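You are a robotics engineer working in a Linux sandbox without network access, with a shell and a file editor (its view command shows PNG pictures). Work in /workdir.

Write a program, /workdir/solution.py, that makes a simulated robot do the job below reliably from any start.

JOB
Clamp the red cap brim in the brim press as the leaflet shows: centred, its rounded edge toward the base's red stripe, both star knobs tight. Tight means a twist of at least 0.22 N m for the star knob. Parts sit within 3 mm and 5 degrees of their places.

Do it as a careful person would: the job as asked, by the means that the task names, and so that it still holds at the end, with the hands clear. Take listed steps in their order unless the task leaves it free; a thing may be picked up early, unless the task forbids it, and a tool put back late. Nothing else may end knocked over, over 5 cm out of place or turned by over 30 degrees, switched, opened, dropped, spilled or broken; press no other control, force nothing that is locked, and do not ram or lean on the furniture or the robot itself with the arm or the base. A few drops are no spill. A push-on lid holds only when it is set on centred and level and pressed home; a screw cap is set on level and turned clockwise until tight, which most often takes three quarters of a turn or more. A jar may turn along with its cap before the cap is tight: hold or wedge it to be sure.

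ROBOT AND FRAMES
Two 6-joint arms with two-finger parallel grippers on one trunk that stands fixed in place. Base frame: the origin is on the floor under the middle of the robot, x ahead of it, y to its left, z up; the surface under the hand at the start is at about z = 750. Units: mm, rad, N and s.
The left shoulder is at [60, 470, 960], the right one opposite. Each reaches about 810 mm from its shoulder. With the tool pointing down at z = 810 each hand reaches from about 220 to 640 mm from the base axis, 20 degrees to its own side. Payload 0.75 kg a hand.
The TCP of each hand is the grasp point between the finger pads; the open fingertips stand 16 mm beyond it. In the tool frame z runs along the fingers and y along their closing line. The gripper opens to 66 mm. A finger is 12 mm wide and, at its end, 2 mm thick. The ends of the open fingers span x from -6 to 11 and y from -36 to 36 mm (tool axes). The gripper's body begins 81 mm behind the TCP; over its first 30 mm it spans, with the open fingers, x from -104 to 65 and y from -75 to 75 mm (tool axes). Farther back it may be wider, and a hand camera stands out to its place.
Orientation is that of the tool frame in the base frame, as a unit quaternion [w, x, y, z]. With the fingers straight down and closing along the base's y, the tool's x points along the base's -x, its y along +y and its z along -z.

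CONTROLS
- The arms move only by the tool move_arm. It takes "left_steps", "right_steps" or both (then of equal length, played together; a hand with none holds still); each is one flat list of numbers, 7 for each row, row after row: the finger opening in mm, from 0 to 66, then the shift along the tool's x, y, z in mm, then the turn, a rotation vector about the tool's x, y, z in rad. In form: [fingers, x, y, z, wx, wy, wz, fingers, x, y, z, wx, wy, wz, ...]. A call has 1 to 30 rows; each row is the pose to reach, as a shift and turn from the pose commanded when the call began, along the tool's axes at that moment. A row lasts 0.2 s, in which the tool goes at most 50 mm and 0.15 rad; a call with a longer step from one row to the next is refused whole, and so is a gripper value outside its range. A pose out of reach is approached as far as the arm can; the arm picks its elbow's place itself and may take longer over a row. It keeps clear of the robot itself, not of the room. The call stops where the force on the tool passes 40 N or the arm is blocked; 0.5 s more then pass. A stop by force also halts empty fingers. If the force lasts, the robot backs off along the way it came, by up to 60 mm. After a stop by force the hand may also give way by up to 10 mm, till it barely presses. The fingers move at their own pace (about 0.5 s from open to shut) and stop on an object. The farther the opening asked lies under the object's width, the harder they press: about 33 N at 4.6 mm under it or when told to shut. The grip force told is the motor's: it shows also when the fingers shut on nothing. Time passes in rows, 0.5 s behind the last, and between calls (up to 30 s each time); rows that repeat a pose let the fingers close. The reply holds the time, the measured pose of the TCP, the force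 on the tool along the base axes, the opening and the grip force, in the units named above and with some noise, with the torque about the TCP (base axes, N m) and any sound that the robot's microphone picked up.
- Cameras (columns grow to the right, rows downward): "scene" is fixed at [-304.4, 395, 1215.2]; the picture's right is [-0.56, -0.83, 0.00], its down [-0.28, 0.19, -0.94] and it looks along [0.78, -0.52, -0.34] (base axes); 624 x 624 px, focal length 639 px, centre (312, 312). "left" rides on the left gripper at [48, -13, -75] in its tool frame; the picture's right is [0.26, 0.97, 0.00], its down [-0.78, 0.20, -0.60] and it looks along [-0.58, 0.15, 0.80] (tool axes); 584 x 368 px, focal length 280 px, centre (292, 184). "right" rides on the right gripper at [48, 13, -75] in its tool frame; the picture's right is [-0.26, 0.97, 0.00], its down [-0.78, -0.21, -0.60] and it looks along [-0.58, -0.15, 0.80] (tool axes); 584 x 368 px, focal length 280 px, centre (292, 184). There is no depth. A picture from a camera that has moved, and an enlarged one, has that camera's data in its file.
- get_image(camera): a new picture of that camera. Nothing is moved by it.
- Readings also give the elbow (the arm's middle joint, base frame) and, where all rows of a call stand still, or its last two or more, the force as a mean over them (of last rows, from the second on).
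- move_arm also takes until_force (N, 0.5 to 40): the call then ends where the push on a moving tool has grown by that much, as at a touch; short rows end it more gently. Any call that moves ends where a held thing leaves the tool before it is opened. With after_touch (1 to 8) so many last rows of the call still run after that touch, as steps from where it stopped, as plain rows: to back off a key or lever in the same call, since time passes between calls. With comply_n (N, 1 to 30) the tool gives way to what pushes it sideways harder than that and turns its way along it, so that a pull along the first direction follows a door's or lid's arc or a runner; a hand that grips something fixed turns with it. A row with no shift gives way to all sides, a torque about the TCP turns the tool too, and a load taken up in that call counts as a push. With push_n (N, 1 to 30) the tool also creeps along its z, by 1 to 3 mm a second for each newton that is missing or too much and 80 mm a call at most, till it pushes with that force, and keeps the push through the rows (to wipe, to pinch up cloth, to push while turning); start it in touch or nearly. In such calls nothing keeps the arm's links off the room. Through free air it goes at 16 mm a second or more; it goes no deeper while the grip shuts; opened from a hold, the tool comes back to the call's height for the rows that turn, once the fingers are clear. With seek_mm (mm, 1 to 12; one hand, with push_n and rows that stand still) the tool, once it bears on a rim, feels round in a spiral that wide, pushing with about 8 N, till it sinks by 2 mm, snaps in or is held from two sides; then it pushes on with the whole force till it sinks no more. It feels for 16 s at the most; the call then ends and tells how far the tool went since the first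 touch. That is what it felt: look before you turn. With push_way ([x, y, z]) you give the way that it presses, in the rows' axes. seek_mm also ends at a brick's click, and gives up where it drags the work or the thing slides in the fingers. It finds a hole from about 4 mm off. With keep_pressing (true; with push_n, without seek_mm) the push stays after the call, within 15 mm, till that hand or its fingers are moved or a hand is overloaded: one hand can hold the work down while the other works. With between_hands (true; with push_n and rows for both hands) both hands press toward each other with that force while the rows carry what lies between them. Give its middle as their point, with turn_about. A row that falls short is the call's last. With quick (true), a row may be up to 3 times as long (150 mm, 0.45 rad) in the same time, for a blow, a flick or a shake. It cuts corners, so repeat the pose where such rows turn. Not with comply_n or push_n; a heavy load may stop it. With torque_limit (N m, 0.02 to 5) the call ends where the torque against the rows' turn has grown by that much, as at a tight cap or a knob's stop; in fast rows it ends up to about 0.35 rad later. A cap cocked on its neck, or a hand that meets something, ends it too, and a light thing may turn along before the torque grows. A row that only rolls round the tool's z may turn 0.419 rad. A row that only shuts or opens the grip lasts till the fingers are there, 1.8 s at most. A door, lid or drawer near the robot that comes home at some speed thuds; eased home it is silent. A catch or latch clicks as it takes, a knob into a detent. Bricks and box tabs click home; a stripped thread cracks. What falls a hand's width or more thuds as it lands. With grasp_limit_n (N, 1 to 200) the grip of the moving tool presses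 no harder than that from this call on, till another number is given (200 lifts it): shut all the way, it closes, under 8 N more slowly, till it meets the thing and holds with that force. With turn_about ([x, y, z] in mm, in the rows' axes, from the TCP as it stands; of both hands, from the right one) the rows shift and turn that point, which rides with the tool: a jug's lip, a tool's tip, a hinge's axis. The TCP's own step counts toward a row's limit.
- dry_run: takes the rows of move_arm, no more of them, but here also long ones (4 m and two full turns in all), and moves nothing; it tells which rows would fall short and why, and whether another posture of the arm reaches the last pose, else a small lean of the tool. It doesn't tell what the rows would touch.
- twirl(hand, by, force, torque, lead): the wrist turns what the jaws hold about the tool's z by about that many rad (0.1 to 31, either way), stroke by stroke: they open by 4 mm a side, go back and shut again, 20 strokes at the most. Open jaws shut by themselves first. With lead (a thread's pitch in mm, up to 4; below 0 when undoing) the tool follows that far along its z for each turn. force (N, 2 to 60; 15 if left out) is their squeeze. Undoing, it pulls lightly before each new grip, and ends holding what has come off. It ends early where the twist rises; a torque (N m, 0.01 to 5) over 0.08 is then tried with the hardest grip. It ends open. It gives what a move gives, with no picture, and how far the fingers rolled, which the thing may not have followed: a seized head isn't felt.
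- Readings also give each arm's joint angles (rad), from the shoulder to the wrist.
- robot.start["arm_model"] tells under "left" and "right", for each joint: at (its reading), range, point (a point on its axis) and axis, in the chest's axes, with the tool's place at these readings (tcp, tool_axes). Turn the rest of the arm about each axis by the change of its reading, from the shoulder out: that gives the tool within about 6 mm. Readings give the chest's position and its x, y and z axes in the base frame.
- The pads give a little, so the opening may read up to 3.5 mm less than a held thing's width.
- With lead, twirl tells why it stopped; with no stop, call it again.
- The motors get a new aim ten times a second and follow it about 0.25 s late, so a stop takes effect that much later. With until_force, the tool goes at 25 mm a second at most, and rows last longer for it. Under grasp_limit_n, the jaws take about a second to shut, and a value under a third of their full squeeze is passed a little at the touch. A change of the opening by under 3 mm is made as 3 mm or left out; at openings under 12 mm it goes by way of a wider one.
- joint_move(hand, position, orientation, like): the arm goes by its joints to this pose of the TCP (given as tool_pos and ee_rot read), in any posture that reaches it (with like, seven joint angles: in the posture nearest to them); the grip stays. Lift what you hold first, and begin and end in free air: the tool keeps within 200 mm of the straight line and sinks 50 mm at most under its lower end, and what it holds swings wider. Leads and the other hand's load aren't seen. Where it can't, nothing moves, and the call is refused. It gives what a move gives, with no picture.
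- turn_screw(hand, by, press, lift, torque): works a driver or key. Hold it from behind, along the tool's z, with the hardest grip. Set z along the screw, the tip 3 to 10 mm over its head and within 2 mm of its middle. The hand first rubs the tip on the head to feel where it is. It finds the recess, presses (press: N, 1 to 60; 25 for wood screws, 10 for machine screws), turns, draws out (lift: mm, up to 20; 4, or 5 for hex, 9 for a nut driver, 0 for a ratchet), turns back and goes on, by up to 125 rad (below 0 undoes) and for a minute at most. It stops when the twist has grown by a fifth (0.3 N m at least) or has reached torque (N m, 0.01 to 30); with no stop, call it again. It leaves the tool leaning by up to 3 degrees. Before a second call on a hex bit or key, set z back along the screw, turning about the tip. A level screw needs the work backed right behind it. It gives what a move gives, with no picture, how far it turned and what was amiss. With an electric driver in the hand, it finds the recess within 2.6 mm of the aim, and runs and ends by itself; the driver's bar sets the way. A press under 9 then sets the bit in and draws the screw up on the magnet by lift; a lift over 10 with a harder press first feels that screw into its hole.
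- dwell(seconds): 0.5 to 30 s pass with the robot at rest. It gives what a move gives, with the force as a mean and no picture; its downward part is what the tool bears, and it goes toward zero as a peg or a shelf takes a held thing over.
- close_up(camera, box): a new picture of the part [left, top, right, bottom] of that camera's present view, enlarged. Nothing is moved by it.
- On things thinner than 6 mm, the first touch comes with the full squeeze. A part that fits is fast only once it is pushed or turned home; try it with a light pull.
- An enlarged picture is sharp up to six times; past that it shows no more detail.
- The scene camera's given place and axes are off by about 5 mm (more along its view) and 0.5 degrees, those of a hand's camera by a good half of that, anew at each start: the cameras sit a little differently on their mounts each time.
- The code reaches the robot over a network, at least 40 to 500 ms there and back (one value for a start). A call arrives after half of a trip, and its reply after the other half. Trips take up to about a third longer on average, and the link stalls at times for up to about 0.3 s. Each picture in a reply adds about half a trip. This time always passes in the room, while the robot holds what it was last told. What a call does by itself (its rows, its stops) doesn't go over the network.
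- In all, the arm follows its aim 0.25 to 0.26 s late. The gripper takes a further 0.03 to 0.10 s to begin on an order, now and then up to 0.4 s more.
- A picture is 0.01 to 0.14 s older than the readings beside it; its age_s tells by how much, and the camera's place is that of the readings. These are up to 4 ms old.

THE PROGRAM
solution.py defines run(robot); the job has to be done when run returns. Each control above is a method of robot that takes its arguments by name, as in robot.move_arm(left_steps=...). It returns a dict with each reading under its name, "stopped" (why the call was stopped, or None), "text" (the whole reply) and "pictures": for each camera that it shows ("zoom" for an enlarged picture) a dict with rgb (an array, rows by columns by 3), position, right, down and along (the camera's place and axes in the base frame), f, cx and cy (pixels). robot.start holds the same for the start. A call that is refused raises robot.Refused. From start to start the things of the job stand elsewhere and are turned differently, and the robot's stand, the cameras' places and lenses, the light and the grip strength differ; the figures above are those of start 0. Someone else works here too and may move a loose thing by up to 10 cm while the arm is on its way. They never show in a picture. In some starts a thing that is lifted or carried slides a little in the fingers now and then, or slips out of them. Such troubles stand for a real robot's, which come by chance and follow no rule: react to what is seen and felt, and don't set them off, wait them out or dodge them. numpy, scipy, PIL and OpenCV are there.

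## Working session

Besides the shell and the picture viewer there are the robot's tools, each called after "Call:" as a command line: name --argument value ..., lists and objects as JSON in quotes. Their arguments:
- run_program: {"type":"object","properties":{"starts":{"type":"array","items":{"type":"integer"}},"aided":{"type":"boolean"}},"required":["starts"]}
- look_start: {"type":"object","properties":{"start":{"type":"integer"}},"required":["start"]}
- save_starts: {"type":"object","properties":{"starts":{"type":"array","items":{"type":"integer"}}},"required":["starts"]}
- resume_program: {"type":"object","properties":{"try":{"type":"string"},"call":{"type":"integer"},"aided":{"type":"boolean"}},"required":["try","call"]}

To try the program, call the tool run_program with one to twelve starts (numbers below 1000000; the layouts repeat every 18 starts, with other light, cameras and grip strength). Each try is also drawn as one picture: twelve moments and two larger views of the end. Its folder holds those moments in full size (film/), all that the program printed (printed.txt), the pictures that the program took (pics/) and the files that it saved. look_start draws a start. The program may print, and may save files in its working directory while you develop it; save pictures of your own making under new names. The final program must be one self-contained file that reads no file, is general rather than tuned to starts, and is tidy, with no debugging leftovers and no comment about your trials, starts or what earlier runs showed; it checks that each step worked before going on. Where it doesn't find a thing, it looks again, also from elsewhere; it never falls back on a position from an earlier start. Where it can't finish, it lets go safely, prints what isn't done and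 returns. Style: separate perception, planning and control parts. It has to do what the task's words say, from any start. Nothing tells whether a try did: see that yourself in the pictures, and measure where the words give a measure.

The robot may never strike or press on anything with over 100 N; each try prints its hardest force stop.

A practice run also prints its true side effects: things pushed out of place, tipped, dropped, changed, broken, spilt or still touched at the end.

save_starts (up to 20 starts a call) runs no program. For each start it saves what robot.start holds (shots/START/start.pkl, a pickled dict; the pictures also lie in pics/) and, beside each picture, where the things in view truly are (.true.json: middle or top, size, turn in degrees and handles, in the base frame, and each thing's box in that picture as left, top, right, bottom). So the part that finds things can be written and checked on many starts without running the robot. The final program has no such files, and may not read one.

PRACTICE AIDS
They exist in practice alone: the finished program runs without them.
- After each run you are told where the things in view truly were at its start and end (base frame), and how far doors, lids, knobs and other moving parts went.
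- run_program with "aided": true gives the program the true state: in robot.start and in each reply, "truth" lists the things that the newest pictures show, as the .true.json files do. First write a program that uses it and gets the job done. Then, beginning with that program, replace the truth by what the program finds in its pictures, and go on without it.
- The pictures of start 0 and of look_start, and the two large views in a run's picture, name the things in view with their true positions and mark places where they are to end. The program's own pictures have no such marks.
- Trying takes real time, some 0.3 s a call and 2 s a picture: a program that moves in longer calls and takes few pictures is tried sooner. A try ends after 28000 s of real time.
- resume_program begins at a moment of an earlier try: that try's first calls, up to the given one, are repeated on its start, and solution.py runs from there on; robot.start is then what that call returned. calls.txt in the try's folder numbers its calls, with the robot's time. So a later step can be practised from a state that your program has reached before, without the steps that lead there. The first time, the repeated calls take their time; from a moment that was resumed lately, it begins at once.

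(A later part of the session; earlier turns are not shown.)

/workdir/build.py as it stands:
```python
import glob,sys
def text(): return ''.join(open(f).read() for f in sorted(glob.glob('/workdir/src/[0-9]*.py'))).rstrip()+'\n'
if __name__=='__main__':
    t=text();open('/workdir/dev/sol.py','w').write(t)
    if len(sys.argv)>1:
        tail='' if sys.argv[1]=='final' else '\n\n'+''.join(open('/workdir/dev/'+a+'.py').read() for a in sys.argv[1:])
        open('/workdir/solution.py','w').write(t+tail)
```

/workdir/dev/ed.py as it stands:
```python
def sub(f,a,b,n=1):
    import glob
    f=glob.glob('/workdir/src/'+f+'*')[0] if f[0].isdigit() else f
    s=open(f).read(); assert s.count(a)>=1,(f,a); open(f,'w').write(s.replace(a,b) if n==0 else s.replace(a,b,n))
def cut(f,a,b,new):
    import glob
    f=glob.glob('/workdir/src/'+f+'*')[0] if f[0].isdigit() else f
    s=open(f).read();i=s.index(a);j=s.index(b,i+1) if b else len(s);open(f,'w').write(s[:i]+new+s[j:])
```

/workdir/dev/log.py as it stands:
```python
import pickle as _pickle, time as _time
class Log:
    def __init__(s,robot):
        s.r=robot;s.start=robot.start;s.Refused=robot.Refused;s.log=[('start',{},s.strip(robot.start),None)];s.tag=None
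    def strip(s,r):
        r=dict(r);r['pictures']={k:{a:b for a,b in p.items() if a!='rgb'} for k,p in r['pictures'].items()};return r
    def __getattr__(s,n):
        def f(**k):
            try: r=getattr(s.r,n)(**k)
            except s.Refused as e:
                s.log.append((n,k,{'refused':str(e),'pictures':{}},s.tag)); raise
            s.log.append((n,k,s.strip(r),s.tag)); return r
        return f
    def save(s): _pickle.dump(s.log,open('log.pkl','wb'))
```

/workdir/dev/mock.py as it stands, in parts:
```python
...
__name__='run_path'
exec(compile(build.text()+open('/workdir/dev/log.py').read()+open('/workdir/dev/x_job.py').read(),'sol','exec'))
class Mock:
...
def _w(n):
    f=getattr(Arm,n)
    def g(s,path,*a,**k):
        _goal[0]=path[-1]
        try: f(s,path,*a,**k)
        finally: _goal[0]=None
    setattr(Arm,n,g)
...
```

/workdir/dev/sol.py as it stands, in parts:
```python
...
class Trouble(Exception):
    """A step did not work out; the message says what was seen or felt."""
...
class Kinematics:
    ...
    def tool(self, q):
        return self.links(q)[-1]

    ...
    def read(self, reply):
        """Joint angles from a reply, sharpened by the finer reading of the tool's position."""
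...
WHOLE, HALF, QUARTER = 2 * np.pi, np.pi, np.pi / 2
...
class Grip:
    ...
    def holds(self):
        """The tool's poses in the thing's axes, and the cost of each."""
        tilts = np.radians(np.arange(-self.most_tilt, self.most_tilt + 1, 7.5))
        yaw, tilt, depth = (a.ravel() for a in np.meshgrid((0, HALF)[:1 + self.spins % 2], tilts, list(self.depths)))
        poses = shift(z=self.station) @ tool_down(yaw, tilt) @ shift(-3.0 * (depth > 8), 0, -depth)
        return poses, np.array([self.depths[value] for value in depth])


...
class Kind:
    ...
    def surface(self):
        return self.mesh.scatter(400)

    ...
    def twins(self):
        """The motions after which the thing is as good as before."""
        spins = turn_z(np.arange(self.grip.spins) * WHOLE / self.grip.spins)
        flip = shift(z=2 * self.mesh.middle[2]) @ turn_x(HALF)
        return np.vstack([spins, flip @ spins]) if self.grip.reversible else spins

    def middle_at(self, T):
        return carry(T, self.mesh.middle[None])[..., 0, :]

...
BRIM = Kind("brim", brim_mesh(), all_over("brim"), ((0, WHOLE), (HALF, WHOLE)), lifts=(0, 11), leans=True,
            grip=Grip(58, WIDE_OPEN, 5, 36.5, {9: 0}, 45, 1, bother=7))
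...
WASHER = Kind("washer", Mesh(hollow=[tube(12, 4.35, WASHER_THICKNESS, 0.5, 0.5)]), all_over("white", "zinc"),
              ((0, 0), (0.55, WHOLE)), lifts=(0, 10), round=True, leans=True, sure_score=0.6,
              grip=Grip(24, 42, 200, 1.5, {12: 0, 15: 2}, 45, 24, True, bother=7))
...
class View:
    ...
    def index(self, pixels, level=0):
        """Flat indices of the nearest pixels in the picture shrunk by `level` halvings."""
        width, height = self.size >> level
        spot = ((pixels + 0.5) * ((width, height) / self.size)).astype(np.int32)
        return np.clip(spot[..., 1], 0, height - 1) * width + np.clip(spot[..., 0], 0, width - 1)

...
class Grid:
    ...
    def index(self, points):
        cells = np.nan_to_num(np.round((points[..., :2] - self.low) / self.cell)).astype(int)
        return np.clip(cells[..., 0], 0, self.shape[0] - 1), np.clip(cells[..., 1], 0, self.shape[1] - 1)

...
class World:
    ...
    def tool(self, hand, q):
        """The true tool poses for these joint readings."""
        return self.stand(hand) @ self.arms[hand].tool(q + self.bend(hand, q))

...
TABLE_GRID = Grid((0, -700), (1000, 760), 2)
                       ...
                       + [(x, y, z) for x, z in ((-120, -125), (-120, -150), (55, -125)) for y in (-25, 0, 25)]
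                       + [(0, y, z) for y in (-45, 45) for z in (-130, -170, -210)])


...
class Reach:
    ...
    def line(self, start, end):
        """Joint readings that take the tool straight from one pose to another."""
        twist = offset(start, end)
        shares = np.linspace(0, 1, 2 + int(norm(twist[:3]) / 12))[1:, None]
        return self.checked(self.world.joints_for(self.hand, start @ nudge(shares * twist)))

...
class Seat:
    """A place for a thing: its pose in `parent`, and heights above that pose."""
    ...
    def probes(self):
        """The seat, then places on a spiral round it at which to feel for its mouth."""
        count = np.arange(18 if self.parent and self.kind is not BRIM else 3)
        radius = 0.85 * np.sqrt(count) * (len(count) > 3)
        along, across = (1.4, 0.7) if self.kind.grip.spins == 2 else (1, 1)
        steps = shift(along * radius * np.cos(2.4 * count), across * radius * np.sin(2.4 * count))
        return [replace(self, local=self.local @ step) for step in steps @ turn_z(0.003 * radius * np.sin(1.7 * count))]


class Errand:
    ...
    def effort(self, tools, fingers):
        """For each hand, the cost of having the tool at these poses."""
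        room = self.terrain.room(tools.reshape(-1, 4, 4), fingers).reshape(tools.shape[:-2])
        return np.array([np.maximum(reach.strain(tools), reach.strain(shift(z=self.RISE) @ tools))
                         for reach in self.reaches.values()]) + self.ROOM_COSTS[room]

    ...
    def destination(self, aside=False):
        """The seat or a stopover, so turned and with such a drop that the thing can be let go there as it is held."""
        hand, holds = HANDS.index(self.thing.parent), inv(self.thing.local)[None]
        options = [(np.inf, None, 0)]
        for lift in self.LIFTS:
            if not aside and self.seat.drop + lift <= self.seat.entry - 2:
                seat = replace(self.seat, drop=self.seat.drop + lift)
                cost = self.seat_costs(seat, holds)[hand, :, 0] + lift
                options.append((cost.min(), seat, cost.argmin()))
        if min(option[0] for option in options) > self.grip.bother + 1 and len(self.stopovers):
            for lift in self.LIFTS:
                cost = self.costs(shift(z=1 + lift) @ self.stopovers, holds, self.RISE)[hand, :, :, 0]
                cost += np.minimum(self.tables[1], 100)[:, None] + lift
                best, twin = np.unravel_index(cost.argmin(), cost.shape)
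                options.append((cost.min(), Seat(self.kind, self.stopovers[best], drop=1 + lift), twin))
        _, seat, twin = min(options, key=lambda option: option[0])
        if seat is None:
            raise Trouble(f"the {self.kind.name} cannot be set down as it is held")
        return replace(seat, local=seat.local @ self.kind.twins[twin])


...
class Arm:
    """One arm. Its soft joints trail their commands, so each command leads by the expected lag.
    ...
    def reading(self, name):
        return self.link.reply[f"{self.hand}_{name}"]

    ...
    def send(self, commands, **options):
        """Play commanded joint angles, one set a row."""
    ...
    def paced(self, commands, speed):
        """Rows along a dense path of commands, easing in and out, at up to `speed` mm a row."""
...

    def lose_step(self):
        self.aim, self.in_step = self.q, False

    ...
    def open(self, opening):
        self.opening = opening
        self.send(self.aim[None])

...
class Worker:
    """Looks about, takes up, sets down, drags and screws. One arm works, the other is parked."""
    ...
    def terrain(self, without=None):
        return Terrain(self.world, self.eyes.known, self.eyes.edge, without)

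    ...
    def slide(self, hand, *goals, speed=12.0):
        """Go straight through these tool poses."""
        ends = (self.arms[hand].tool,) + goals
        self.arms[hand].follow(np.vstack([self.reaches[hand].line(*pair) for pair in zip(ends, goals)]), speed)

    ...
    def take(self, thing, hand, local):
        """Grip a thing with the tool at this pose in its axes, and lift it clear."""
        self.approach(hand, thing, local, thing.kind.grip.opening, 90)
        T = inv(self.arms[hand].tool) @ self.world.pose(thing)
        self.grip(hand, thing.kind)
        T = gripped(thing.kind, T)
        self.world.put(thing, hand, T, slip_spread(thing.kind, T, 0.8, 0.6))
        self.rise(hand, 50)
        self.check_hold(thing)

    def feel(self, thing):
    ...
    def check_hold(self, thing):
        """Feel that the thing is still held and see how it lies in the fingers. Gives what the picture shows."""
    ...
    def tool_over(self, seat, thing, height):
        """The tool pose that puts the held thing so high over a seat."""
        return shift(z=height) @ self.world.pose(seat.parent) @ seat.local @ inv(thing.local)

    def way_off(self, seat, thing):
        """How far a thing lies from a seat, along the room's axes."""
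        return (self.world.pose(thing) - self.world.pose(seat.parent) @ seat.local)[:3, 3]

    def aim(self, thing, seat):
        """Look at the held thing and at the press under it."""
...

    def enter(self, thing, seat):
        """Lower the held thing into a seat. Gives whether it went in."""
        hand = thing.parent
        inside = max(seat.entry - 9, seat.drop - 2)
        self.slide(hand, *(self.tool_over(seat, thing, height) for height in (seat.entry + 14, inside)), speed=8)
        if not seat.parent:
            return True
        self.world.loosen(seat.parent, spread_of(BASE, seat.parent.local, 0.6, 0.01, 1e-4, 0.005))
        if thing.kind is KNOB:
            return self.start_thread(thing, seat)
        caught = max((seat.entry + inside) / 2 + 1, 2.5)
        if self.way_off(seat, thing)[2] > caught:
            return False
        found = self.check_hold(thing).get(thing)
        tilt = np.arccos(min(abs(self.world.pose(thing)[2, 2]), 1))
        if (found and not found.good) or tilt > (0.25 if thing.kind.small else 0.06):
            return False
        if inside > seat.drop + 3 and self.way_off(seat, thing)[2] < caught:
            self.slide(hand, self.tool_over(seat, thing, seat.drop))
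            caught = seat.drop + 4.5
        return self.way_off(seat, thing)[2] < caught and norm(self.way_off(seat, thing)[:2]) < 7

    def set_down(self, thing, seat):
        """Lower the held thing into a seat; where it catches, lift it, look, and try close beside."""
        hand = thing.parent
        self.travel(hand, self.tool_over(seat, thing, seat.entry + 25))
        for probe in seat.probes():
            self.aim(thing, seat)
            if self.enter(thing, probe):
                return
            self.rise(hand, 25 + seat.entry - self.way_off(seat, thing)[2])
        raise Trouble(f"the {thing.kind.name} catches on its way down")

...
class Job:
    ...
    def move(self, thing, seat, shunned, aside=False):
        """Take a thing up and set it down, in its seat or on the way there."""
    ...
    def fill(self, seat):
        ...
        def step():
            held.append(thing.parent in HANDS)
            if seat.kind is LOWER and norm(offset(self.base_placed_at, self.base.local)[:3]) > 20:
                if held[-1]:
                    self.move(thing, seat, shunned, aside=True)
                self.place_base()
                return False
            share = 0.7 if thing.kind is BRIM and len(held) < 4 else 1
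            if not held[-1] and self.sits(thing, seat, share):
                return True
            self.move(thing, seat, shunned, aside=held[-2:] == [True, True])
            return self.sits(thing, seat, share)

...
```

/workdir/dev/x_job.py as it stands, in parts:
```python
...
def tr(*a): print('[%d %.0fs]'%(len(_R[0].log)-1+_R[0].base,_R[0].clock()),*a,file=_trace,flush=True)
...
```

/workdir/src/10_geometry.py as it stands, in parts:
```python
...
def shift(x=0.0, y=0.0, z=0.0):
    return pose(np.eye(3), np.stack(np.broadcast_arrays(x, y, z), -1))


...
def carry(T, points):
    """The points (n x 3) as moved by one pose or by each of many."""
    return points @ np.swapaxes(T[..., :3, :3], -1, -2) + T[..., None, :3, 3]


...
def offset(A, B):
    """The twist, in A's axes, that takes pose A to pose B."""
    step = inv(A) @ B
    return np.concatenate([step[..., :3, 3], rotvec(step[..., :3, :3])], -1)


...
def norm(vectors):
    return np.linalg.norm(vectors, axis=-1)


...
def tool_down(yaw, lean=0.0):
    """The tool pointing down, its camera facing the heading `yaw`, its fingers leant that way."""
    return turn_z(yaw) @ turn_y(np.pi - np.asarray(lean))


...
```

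View /workdir/v/a.png

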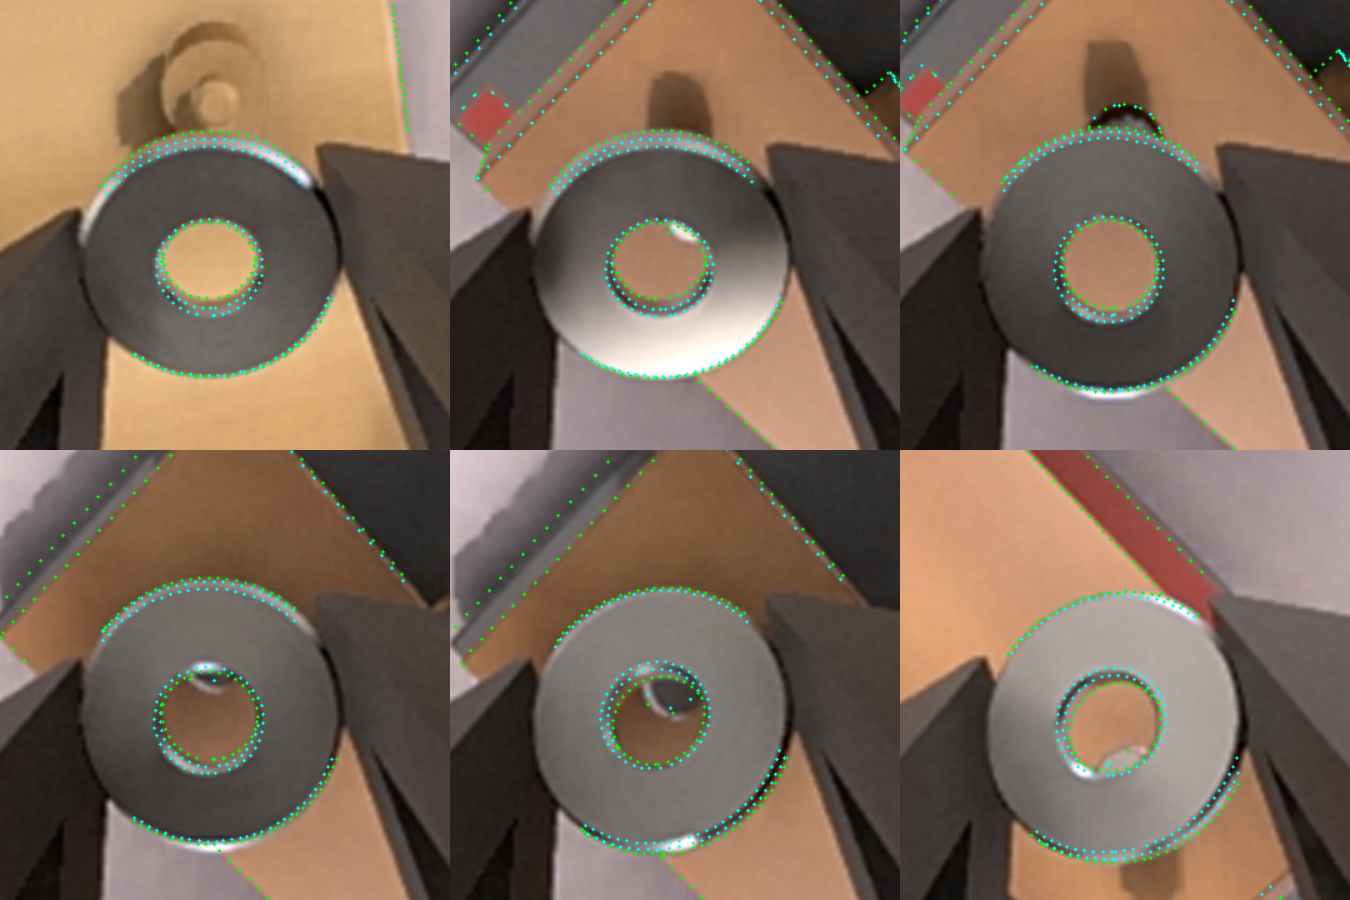

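```bash
cd /workdir && python - <<'E'
import sys
sys.path.insert(0,'/workdir/dev')
from ed import *
sub('50','''                       + [(0, y, z) for y in (-45, 45) for z in (-130, -170, -210)])''',
'''                       + [(0, y, z) for y in (-45, 45) for z in (-130, -170, -210)]
                       + [(50, y, -77) for y in (-22, 0, 22)])''')
sub('50','''        count = np.arange(18 if self.parent and self.kind is not BRIM else 3)
''','''        count = np.arange({BRIM: 3, WASHER: 8}.get(self.kind, 18) if self.parent else 3)
''')
sub('50','''        if seat is None:
            raise Trouble(f"the {self.kind.name} cannot be set down as it is held")
        return replace(seat, local=seat.local @ self.kind.twins[twin])
''','''        return replace(seat, local=seat.local @ self.kind.twins[twin]) if seat else self.dump(hand)

    def dump(self, hand):
        """For a thing that lies badly in the fingers: a place close over a stopover, where it can fall flat."""
        yaw, lean = (a.ravel() for a in np.meshgrid(np.arange(12) * WHOLE / 12, np.linspace(-0.5, 0.5, 5)))
        turns, held = tool_down(yaw, lean), self.thing.local
        points = np.vstack([self.fingers, carry(held, self.kind.surface[0][::4])])
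        x, y, _ = self.kind.middle_at(turns @ held).T
        places = np.unique(self.kind.middle_at(self.stopovers)[:, :2].round(), axis=0)
        tools = (shift(*places.T, self.terrain.heights[TABLE_GRID.index(places)])[:, None]
                 @ shift(-x, -y, 3 - carry(turns, points)[..., 2].min(1)) @ turns)
        cost = self.effort(tools, points)[hand] + 3 * lean ** 2 - 6 * np.abs((turns @ held)[:, 2, 2])
        if np.isinf(cost.min(initial=np.inf)):
            raise Trouble(f"the {self.kind.name} cannot be set down as it is held")
        return Seat(self.kind, tools.reshape(-1, 4, 4)[cost.argmin()] @ held)
''')
sub('60','''    def lose_step(self):''','''    def carry_on(self, path, speed):
        """Go on the way the arm last went, keeping the lead that the command has now."""
        self.send(self.paced(np.vstack([self.q, path]) + self.aim - self.q, speed))

    def lose_step(self):''')
sub('65','''    def enter(self, thing, seat):
        """Lower the held thing into a seat. Gives whether it went in."""
        hand = thing.parent
        inside = max(seat.entry - 9, seat.drop - 2)
        self.slide(hand, *(self.tool_over(seat, thing, height) for height in (seat.entry + 14, inside)), speed=8)
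''','''    def line_up(self, thing, seat):
        """Bring the held thing to rest just over a stud's tip, anew until it is seen to be in line."""
        arm, lead = self.arms[thing.parent], np.zeros(2)
        for _ in range(4):
            goals = [self.tool_over(seat, thing, seat.entry + height) for height in (19, 5)]
            self.slide(arm.hand, *shift(*lead) @ goals, speed=8)
            lead += 0.7 * (goals[-1] - arm.tool)[:2, 3]
            self.aim(thing, seat)
            if norm(self.way_off(seat, thing)[:2]) < 0.9:
                return

    def enter(self, thing, seat):
        """Lower the held thing into a seat. Gives whether it went in."""
        hand, arm = thing.parent, self.arms[thing.parent]
        inside = max(seat.entry - 9, seat.drop - 2)
        if seat.on_stud:
            self.line_up(thing, seat)
            depth = self.way_off(seat, thing)[2] - (seat.entry - 9 if thing.kind is WASHER else inside)
            arm.carry_on(self.reaches[hand].line(arm.tool, shift(z=-depth) @ arm.tool), 8)
        else:
            self.slide(hand, *(self.tool_over(seat, thing, height) for height in (seat.entry + 14, inside)), speed=8)
''')
sub('65','''        for probe in seat.probes():
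            self.aim(thing, seat)
            if self.enter(thing, probe):
''','''        holds = []
        for probe in seat.probes():
            self.aim(thing, seat)
            holds.append(thing.local)
            slip = offset(holds[0], holds[-1])
            if thing.kind is WASHER and (norm(slip[:3]) > 3 or norm(slip[3:5]) > 0.3):
                raise Trouble("the washer has shifted in the fingers")
            if self.enter(thing, probe):
''')
sub('70','''            self.move(thing, seat, shunned, aside=held[-2:] == [True, True])
''','''            self.move(thing, seat, shunned, aside=held[-1] and (thing.kind is WASHER or any(held[-2:-1])))
''')
E
python build.py log x_job x_stop; awk 'length>120' src/*.py; grep -n "^def shift" -A14 src/10_geometry.py; grep -n "^def tool_down" -A6 src/10_geometry.py; cat dev/all.sh; sed -n 1,60p dev/mock.py
```

```text
47:def shift(x=0.0, y=0.0, z=0.0):
48-    return pose(np.eye(3), np.stack(np.broadcast_arrays(x, y, z), -1))
49-
50-
51-def inv(T):
52-    back = np.swapaxes(T[..., :3, :3], -1, -2)
53-    return pose(back, -(back @ T[..., :3, 3:])[..., 0])
54-
55-
56-def carry(T, points):
57-    """The points (n x 3) as moved by one pose or by each of many."""
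58-    return points @ np.swapaxes(T[..., :3, :3], -1, -2) + T[..., None, :3, 3]
59-
60-
61-def nudge(twist):
98:def tool_down(yaw, lean=0.0):
99-    """The tool pointing down, its camera facing the heading `yaw`, its fingers leant that way."""
100-    return turn_z(yaw) @ turn_y(np.pi - np.asarray(lean))
101-
102-
103-# ======================================================================================
104-# Geometry: the arms as their motors read them
#!/bin/bash
export OMP_NUM_THREADS=1; cd /workdir/dev; (python $1 0 1 2 3 4 5 6 7 8 > o1.txt 2>&1 &  python $1 9 10 11 12 13 14 15 16 17 > o2.txt 2>&1; wait); cat o1.txt o2.txt | grep -v "twist rose" | cut -c1-${2:-330} | head -40
"""whole job on an ideal arm, perception stubbed: python mock.py layouts.."""
import sys,os,pickle,time,glob,numpy as np,cv2
sys.path.insert(0,'/workdir');import build
os.makedirs('/tmp/mock%d'%os.getpid(),exist_ok=True);os.chdir('/tmp/mock%d'%os.getpid())
__name__='run_path'
exec(compile(build.text()+open('/workdir/dev/log.py').read()+open('/workdir/dev/x_job.py').read(),'sol','exec'))
class Mock:
    class Refused(Exception): pass
    def __init__(s,start):
        s.start=start;s.K={h:Kinematics(start,h) for h in HANDS};s.aim={h:s.K[h].read(start) for h in HANDS};s.q=dict(s.aim);s.op={h:66 for h in HANDS};s.t=0;s.strokes=0
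    def reply(s,**k):
        r=dict(clock=s.t,stopped=None,text='',pictures={},**k)
        for h in HANDS: r.update({h+'_joint angles':s.K[h].as_read(s.q[h]),h+'_tool_pos':s.K[h].tool(s.q[h])[:3,3],h+'_opening':s.op[h],h+'_ft_force':[0,0,0],h+'_wrist_torque':[0,0,.6]})
        return r
    def joint_move(s,hand,position,orientation,like):
        s.aim[hand]=s.q[hand]=s.K[hand].solve(pose(Rotation.from_quat(np.roll(orientation,-1)).as_matrix(),position));return s.reply()
    def move_arm(s,**k):
        for h in HANDS:
            if h+'_steps' in k:
                R=np.reshape(k[h+'_steps'],(-1,7));T=nudge(R[:,1:]);d=offset(np.concatenate([np.eye(4)[None],T[:-1]]),T)
                assert np.isfinite(R).all()
                if len(R)>30 or norm(d[:,:3]).max()>50 or (norm(d[:,3:])>np.where(norm(d[:,:5])<1e-3,.419,.15)).any(): raise s.Refused('step %.0f %.2f'%(norm(d[:,:3]).max(),norm(d[:,3:]).max()))
                Q=s.K[h].solve(s.K[h].tool(s.aim[h])@T);Q=np.vstack([s.aim[h],Q]);s.aim[h]=Q[-1];s.strokes+='torque_limit' in k;arm=s.job.worker.arms[h];s.t+=.2*len(R)+.7
                if _goal[0] is not None: s.q[h]=_goal[0]
                else: s.q[h]=s.q[h]+(Q[-1]-Q[0])*np.eye(6)[5]
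                if R[-1,0]>0: s.op[h]=R[-1,0]
                elif not arm.held and s.op[h]>9:
                    t=min([t for t in s.job.world.things if t.kind.grip],key=lambda t:norm(t.kind.middle_at(s.job.world.pose(t))-arm.tool[:3,3]))
                    s.op[h]=t.kind.grip.width-1.5 if norm(t.kind.middle_at(s.job.world.pose(t))-arm.tool[:3,3])<32 else 6
        return dict(s.reply(),stopped='tight' if 'torque_limit' in k and s.strokes%4==0 and not arm.held else None)
    def twirl(s,**k): return dict(s.reply(),stopped='tight',text='twist rose')
    def dwell(s,**k): return s.reply()
_goal=[None]
def _w(n):
    f=getattr(Arm,n)
    def g(s,path,*a,**k):
        _goal[0]=path[-1]
        try: f(s,path,*a,**k)
        finally: _goal[0]=None
    setattr(Arm,n,g)
_w('follow');_w('float_through')
_pt=Arm.pull_to
def _pull(s,q,*a,**k):
    _goal[0]=q
    try: _pt(s,q,*a,**k)
    finally: _goal[0]=None
Arm.pull_to=_pull
BasePlanner.LEAD=25.
_haul=Worker.haul
def _h(s,hand,step):
    s.slide(hand,shift(*step)@s.arms[hand].tool)
Worker.haul=_h
def _tighten(s,seat):
    s.stand_on_stud(seat.thing,seat,0);c=min(s.knob_hold(h,seat.thing)[0] for h in HANDS);msg.append('T%.1f'%c);return True
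Worker.tighten=_tighten
Worker.refind=lambda s,*a:None
_st=Worker.start_thread
Worker.start_thread=lambda s,*a:_st(s,*a) or True
def print(*a,**k):
    if str(a[0]).startswith('Trouble') and '!'+a[0][9:50] not in msg: msg.append('!'+a[0][9:50])
```

```bash
cd /workdir && python - <<'E'
import sys
sys.path.insert(0,'/workdir/dev')
from ed import *
sub('65','''            self.aim(thing, seat)
            if norm(self.way_off(seat, thing)[:2]) < 0.9:''','''            self.check_hold(thing)
            if norm(self.way_off(seat, thing)[:2]) < 0.9:''')
s=open('dev/mock.py').read().replace("_w('follow');_w('float_through')","_w('follow');_w('float_through');_w('carry_on')");open('dev/mock.py','w').write(s)
s=open('dev/x_job.py').read()
s+='''_co=Arm.carry_on
def _carry(s,path,*a):
    _co(s,path,*a);g=s.world.tool(s.hand,path[-1]);t=s.tool
    tr('  push',s.hand,t[:3,3].round(1),'miss',(t-g)[:3,3].round(1),'tilt %.0f'%np.degrees(np.arccos(-t[2,2])),'F',s.reading('ft_force'))
Arm.carry_on=_carry
_lu=Worker.line_up
def _line(s,t,seat):
    _lu(s,t,seat);tr('  lined',s.way_off(seat,t).round(1),'held',t.local[:3,3].round(1),t.local[:3,2].round(2))
Worker.line_up=_line
'''
open('dev/x_job.py','w').write(s)
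E
python build.py log x_job x_stop; time dev/all.sh mock.py 200
```

```text
0 Dr lowL7 briL7 sleR0 sleR0 uppR0 wasR0 wasR0 knoR0 T0.3 knoR0 T0.3 | 126 calls 74 pics 263s cpu 12s
1 Dr Dr lowL7 briL15 sleR7 sleR52 uppR0 wasR0 wasR0 knoR0 T0.3 knoR0 T0.3 | 134 calls 76 pics 293s cpu 14s
2 Dl Dl lowL7 briL0 sleR29 sleR0 uppR7 wasR29 wasR0 knoR7* knoL0 T0.2 knoR0 T0.3 | 145 calls 81 pics 309s cpu 18s
3 Dl Dl lowL0 briL0 sleR7 sleL30 uppR22 wasR0 wasL15 knoR0 T0.2 knoR25* knoL29* knoL0 T0.2 | 164 calls 86 pics 393s cpu 21s
4 Dl Dl lowL7 briL0 sleR14 sleL22 uppR7 wasR0 wasL15 knoR0 T0.2 knoR15* knoL14* knoL0 T0.3 | 157 calls 86 pics 351s cpu 18s
5 Dr Dl Dl lowL0 briL0 sleR0 sleR0 uppR0 wasR0 wasR0 knoR0 T0.1 knoR0 T0.4 | 141 calls 78 pics 297s cpu 12s
6 Dr lowL7 briL7 sleR0 sleR7 uppR0 wasR0 wasR7 knoR0 T0.2 knoR45* knoR0 T0.1 | 136 calls 79 pics 287s cpu 17s
7 Dl Dl Dl lowL0 briL0 sleR0 sleR29 uppR14 wasR7 wasR22 knoR0 T0.4 knoR52* knoR10* knoR22* knoL0 T0.4 | 171 calls 93 pics 383s cpu 26s
8 Dr Dr Dr lowL14 briL15 sleR0 sleR45 uppR0 wasR0 wasR7 knoR0 T0.2 knoR45* knoR10* knoR22* knoR0 T0.4 | 168 calls 93 pics 371s cpu 23s
9 Dl lowL0 briL0 sleR0 sleR7 uppR0 wasR0 wasR0 knoR0 T0.3 knoR0 T0.3 | 126 calls 74 pics 266s cpu 17s
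10 Dl Dl Dl lowL0 briL0 sleR0 sleR52* sleL15 uppR22 wasR0 wasL29 knoR0 T0.2 knoL29* knoL0 T0.3 | 165 calls 88 pics 364s cpu 24s
11 incomplete
12 Dl Dl lowL0 briL0 sleR0 sleR30 uppR7 wasR0 wasR22 knoR0 T0.1 knoR7* knoL0 T0.4 | 147 calls 81 pics 329s cpu 18s
13 Dl lowL0 briL0 sleR0 sleR0 uppR0 wasR0 wasR0 knoR0 T0.2 knoR0 T0.4 | 126 calls 74 pics 271s cpu 11s
14 Dl Dr lowL0 briL0 sleR0 sleR30 uppR7 wasR0 wasR29 knoR0 T0.3 knoR25* knoR22* knoL0 T0.2 | 154 calls 86 pics 342s cpu 17s
15 Dl Dl lowL0 briL0 sleR29 sleR45 uppL14 wasR29 wasR0 knoR7* knoL0 T0.2 knoR0 T0.4 | 157 calls 83 pics 371s cpu 17s
16 Dl Dl lowL0 briL0 sleR0 sleR22 uppR7 wasR0 wasR14 knoR0 T0.2 knoR7* knoL0 T0.1 | 146 calls 81 pics 321s cpu 18s
17 lowL0 briL0 sleR0* sleL0 sleR0 uppR22 wasL29 wasR0 knoL0 T0.4 knoR0 T0.2 | 137 calls 77 pics 312s cpu 15s
real	2m41.452s
user	4m48.338s
sys	0m7.565s
```

```bash
cd /workdir; ls; wc -l src/*.py; cat build.py; ls runs | tail -30
```

```text
build.py
dev
final_v1.py
mont.py
pics
runs
shots
solution.py
src
src_bak_ctx10
src_bak_ctx11
src_bak_ctx4
src_bak_ctx6
src_bak_ctx8
src_bak_ctx9
start0
v
    43 src/00_head.py
   183 src/10_geometry.py
   131 src/20_shapes.py
   122 src/25_kinds.py
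    51 src/28_colour.py
   386 src/30_vision.py
   201 src/35_world.py
   390 src/40_eyes.py
   445 src/50_planning.py
   144 src/60_control.py
   496 src/65_skills.py
   255 src/70_job.py
  2847 total
import glob,sys
def text(): return ''.join(open(f).read() for f in sorted(glob.glob('/workdir/src/[0-9]*.py'))).rstrip()+'\n'
if __name__=='__main__':
    t=text();open('/workdir/dev/sol.py','w').write(t)
    if len(sys.argv)>1:
        tail='' if sys.argv[1]=='final' else '\n\n'+''.join(open('/workdir/dev/'+a+'.py').read() for a in sys.argv[1:])
        open('/workdir/solution.py','w').write(t+tail)
030_start207
030_start208
030_start209
030_start210
030_start211
031_start218
031_start219
031_start220
031_start221
031_start222
031_start224
031_start225
031_start228
031_start229
031_start230
032_start234
032_start235
032_start241
032_start244
032_start245
032_start249
032_start250
032_start251
032_start254
032_start260
033_start226
033_start242
033_start244
033_start260
034_start244
```

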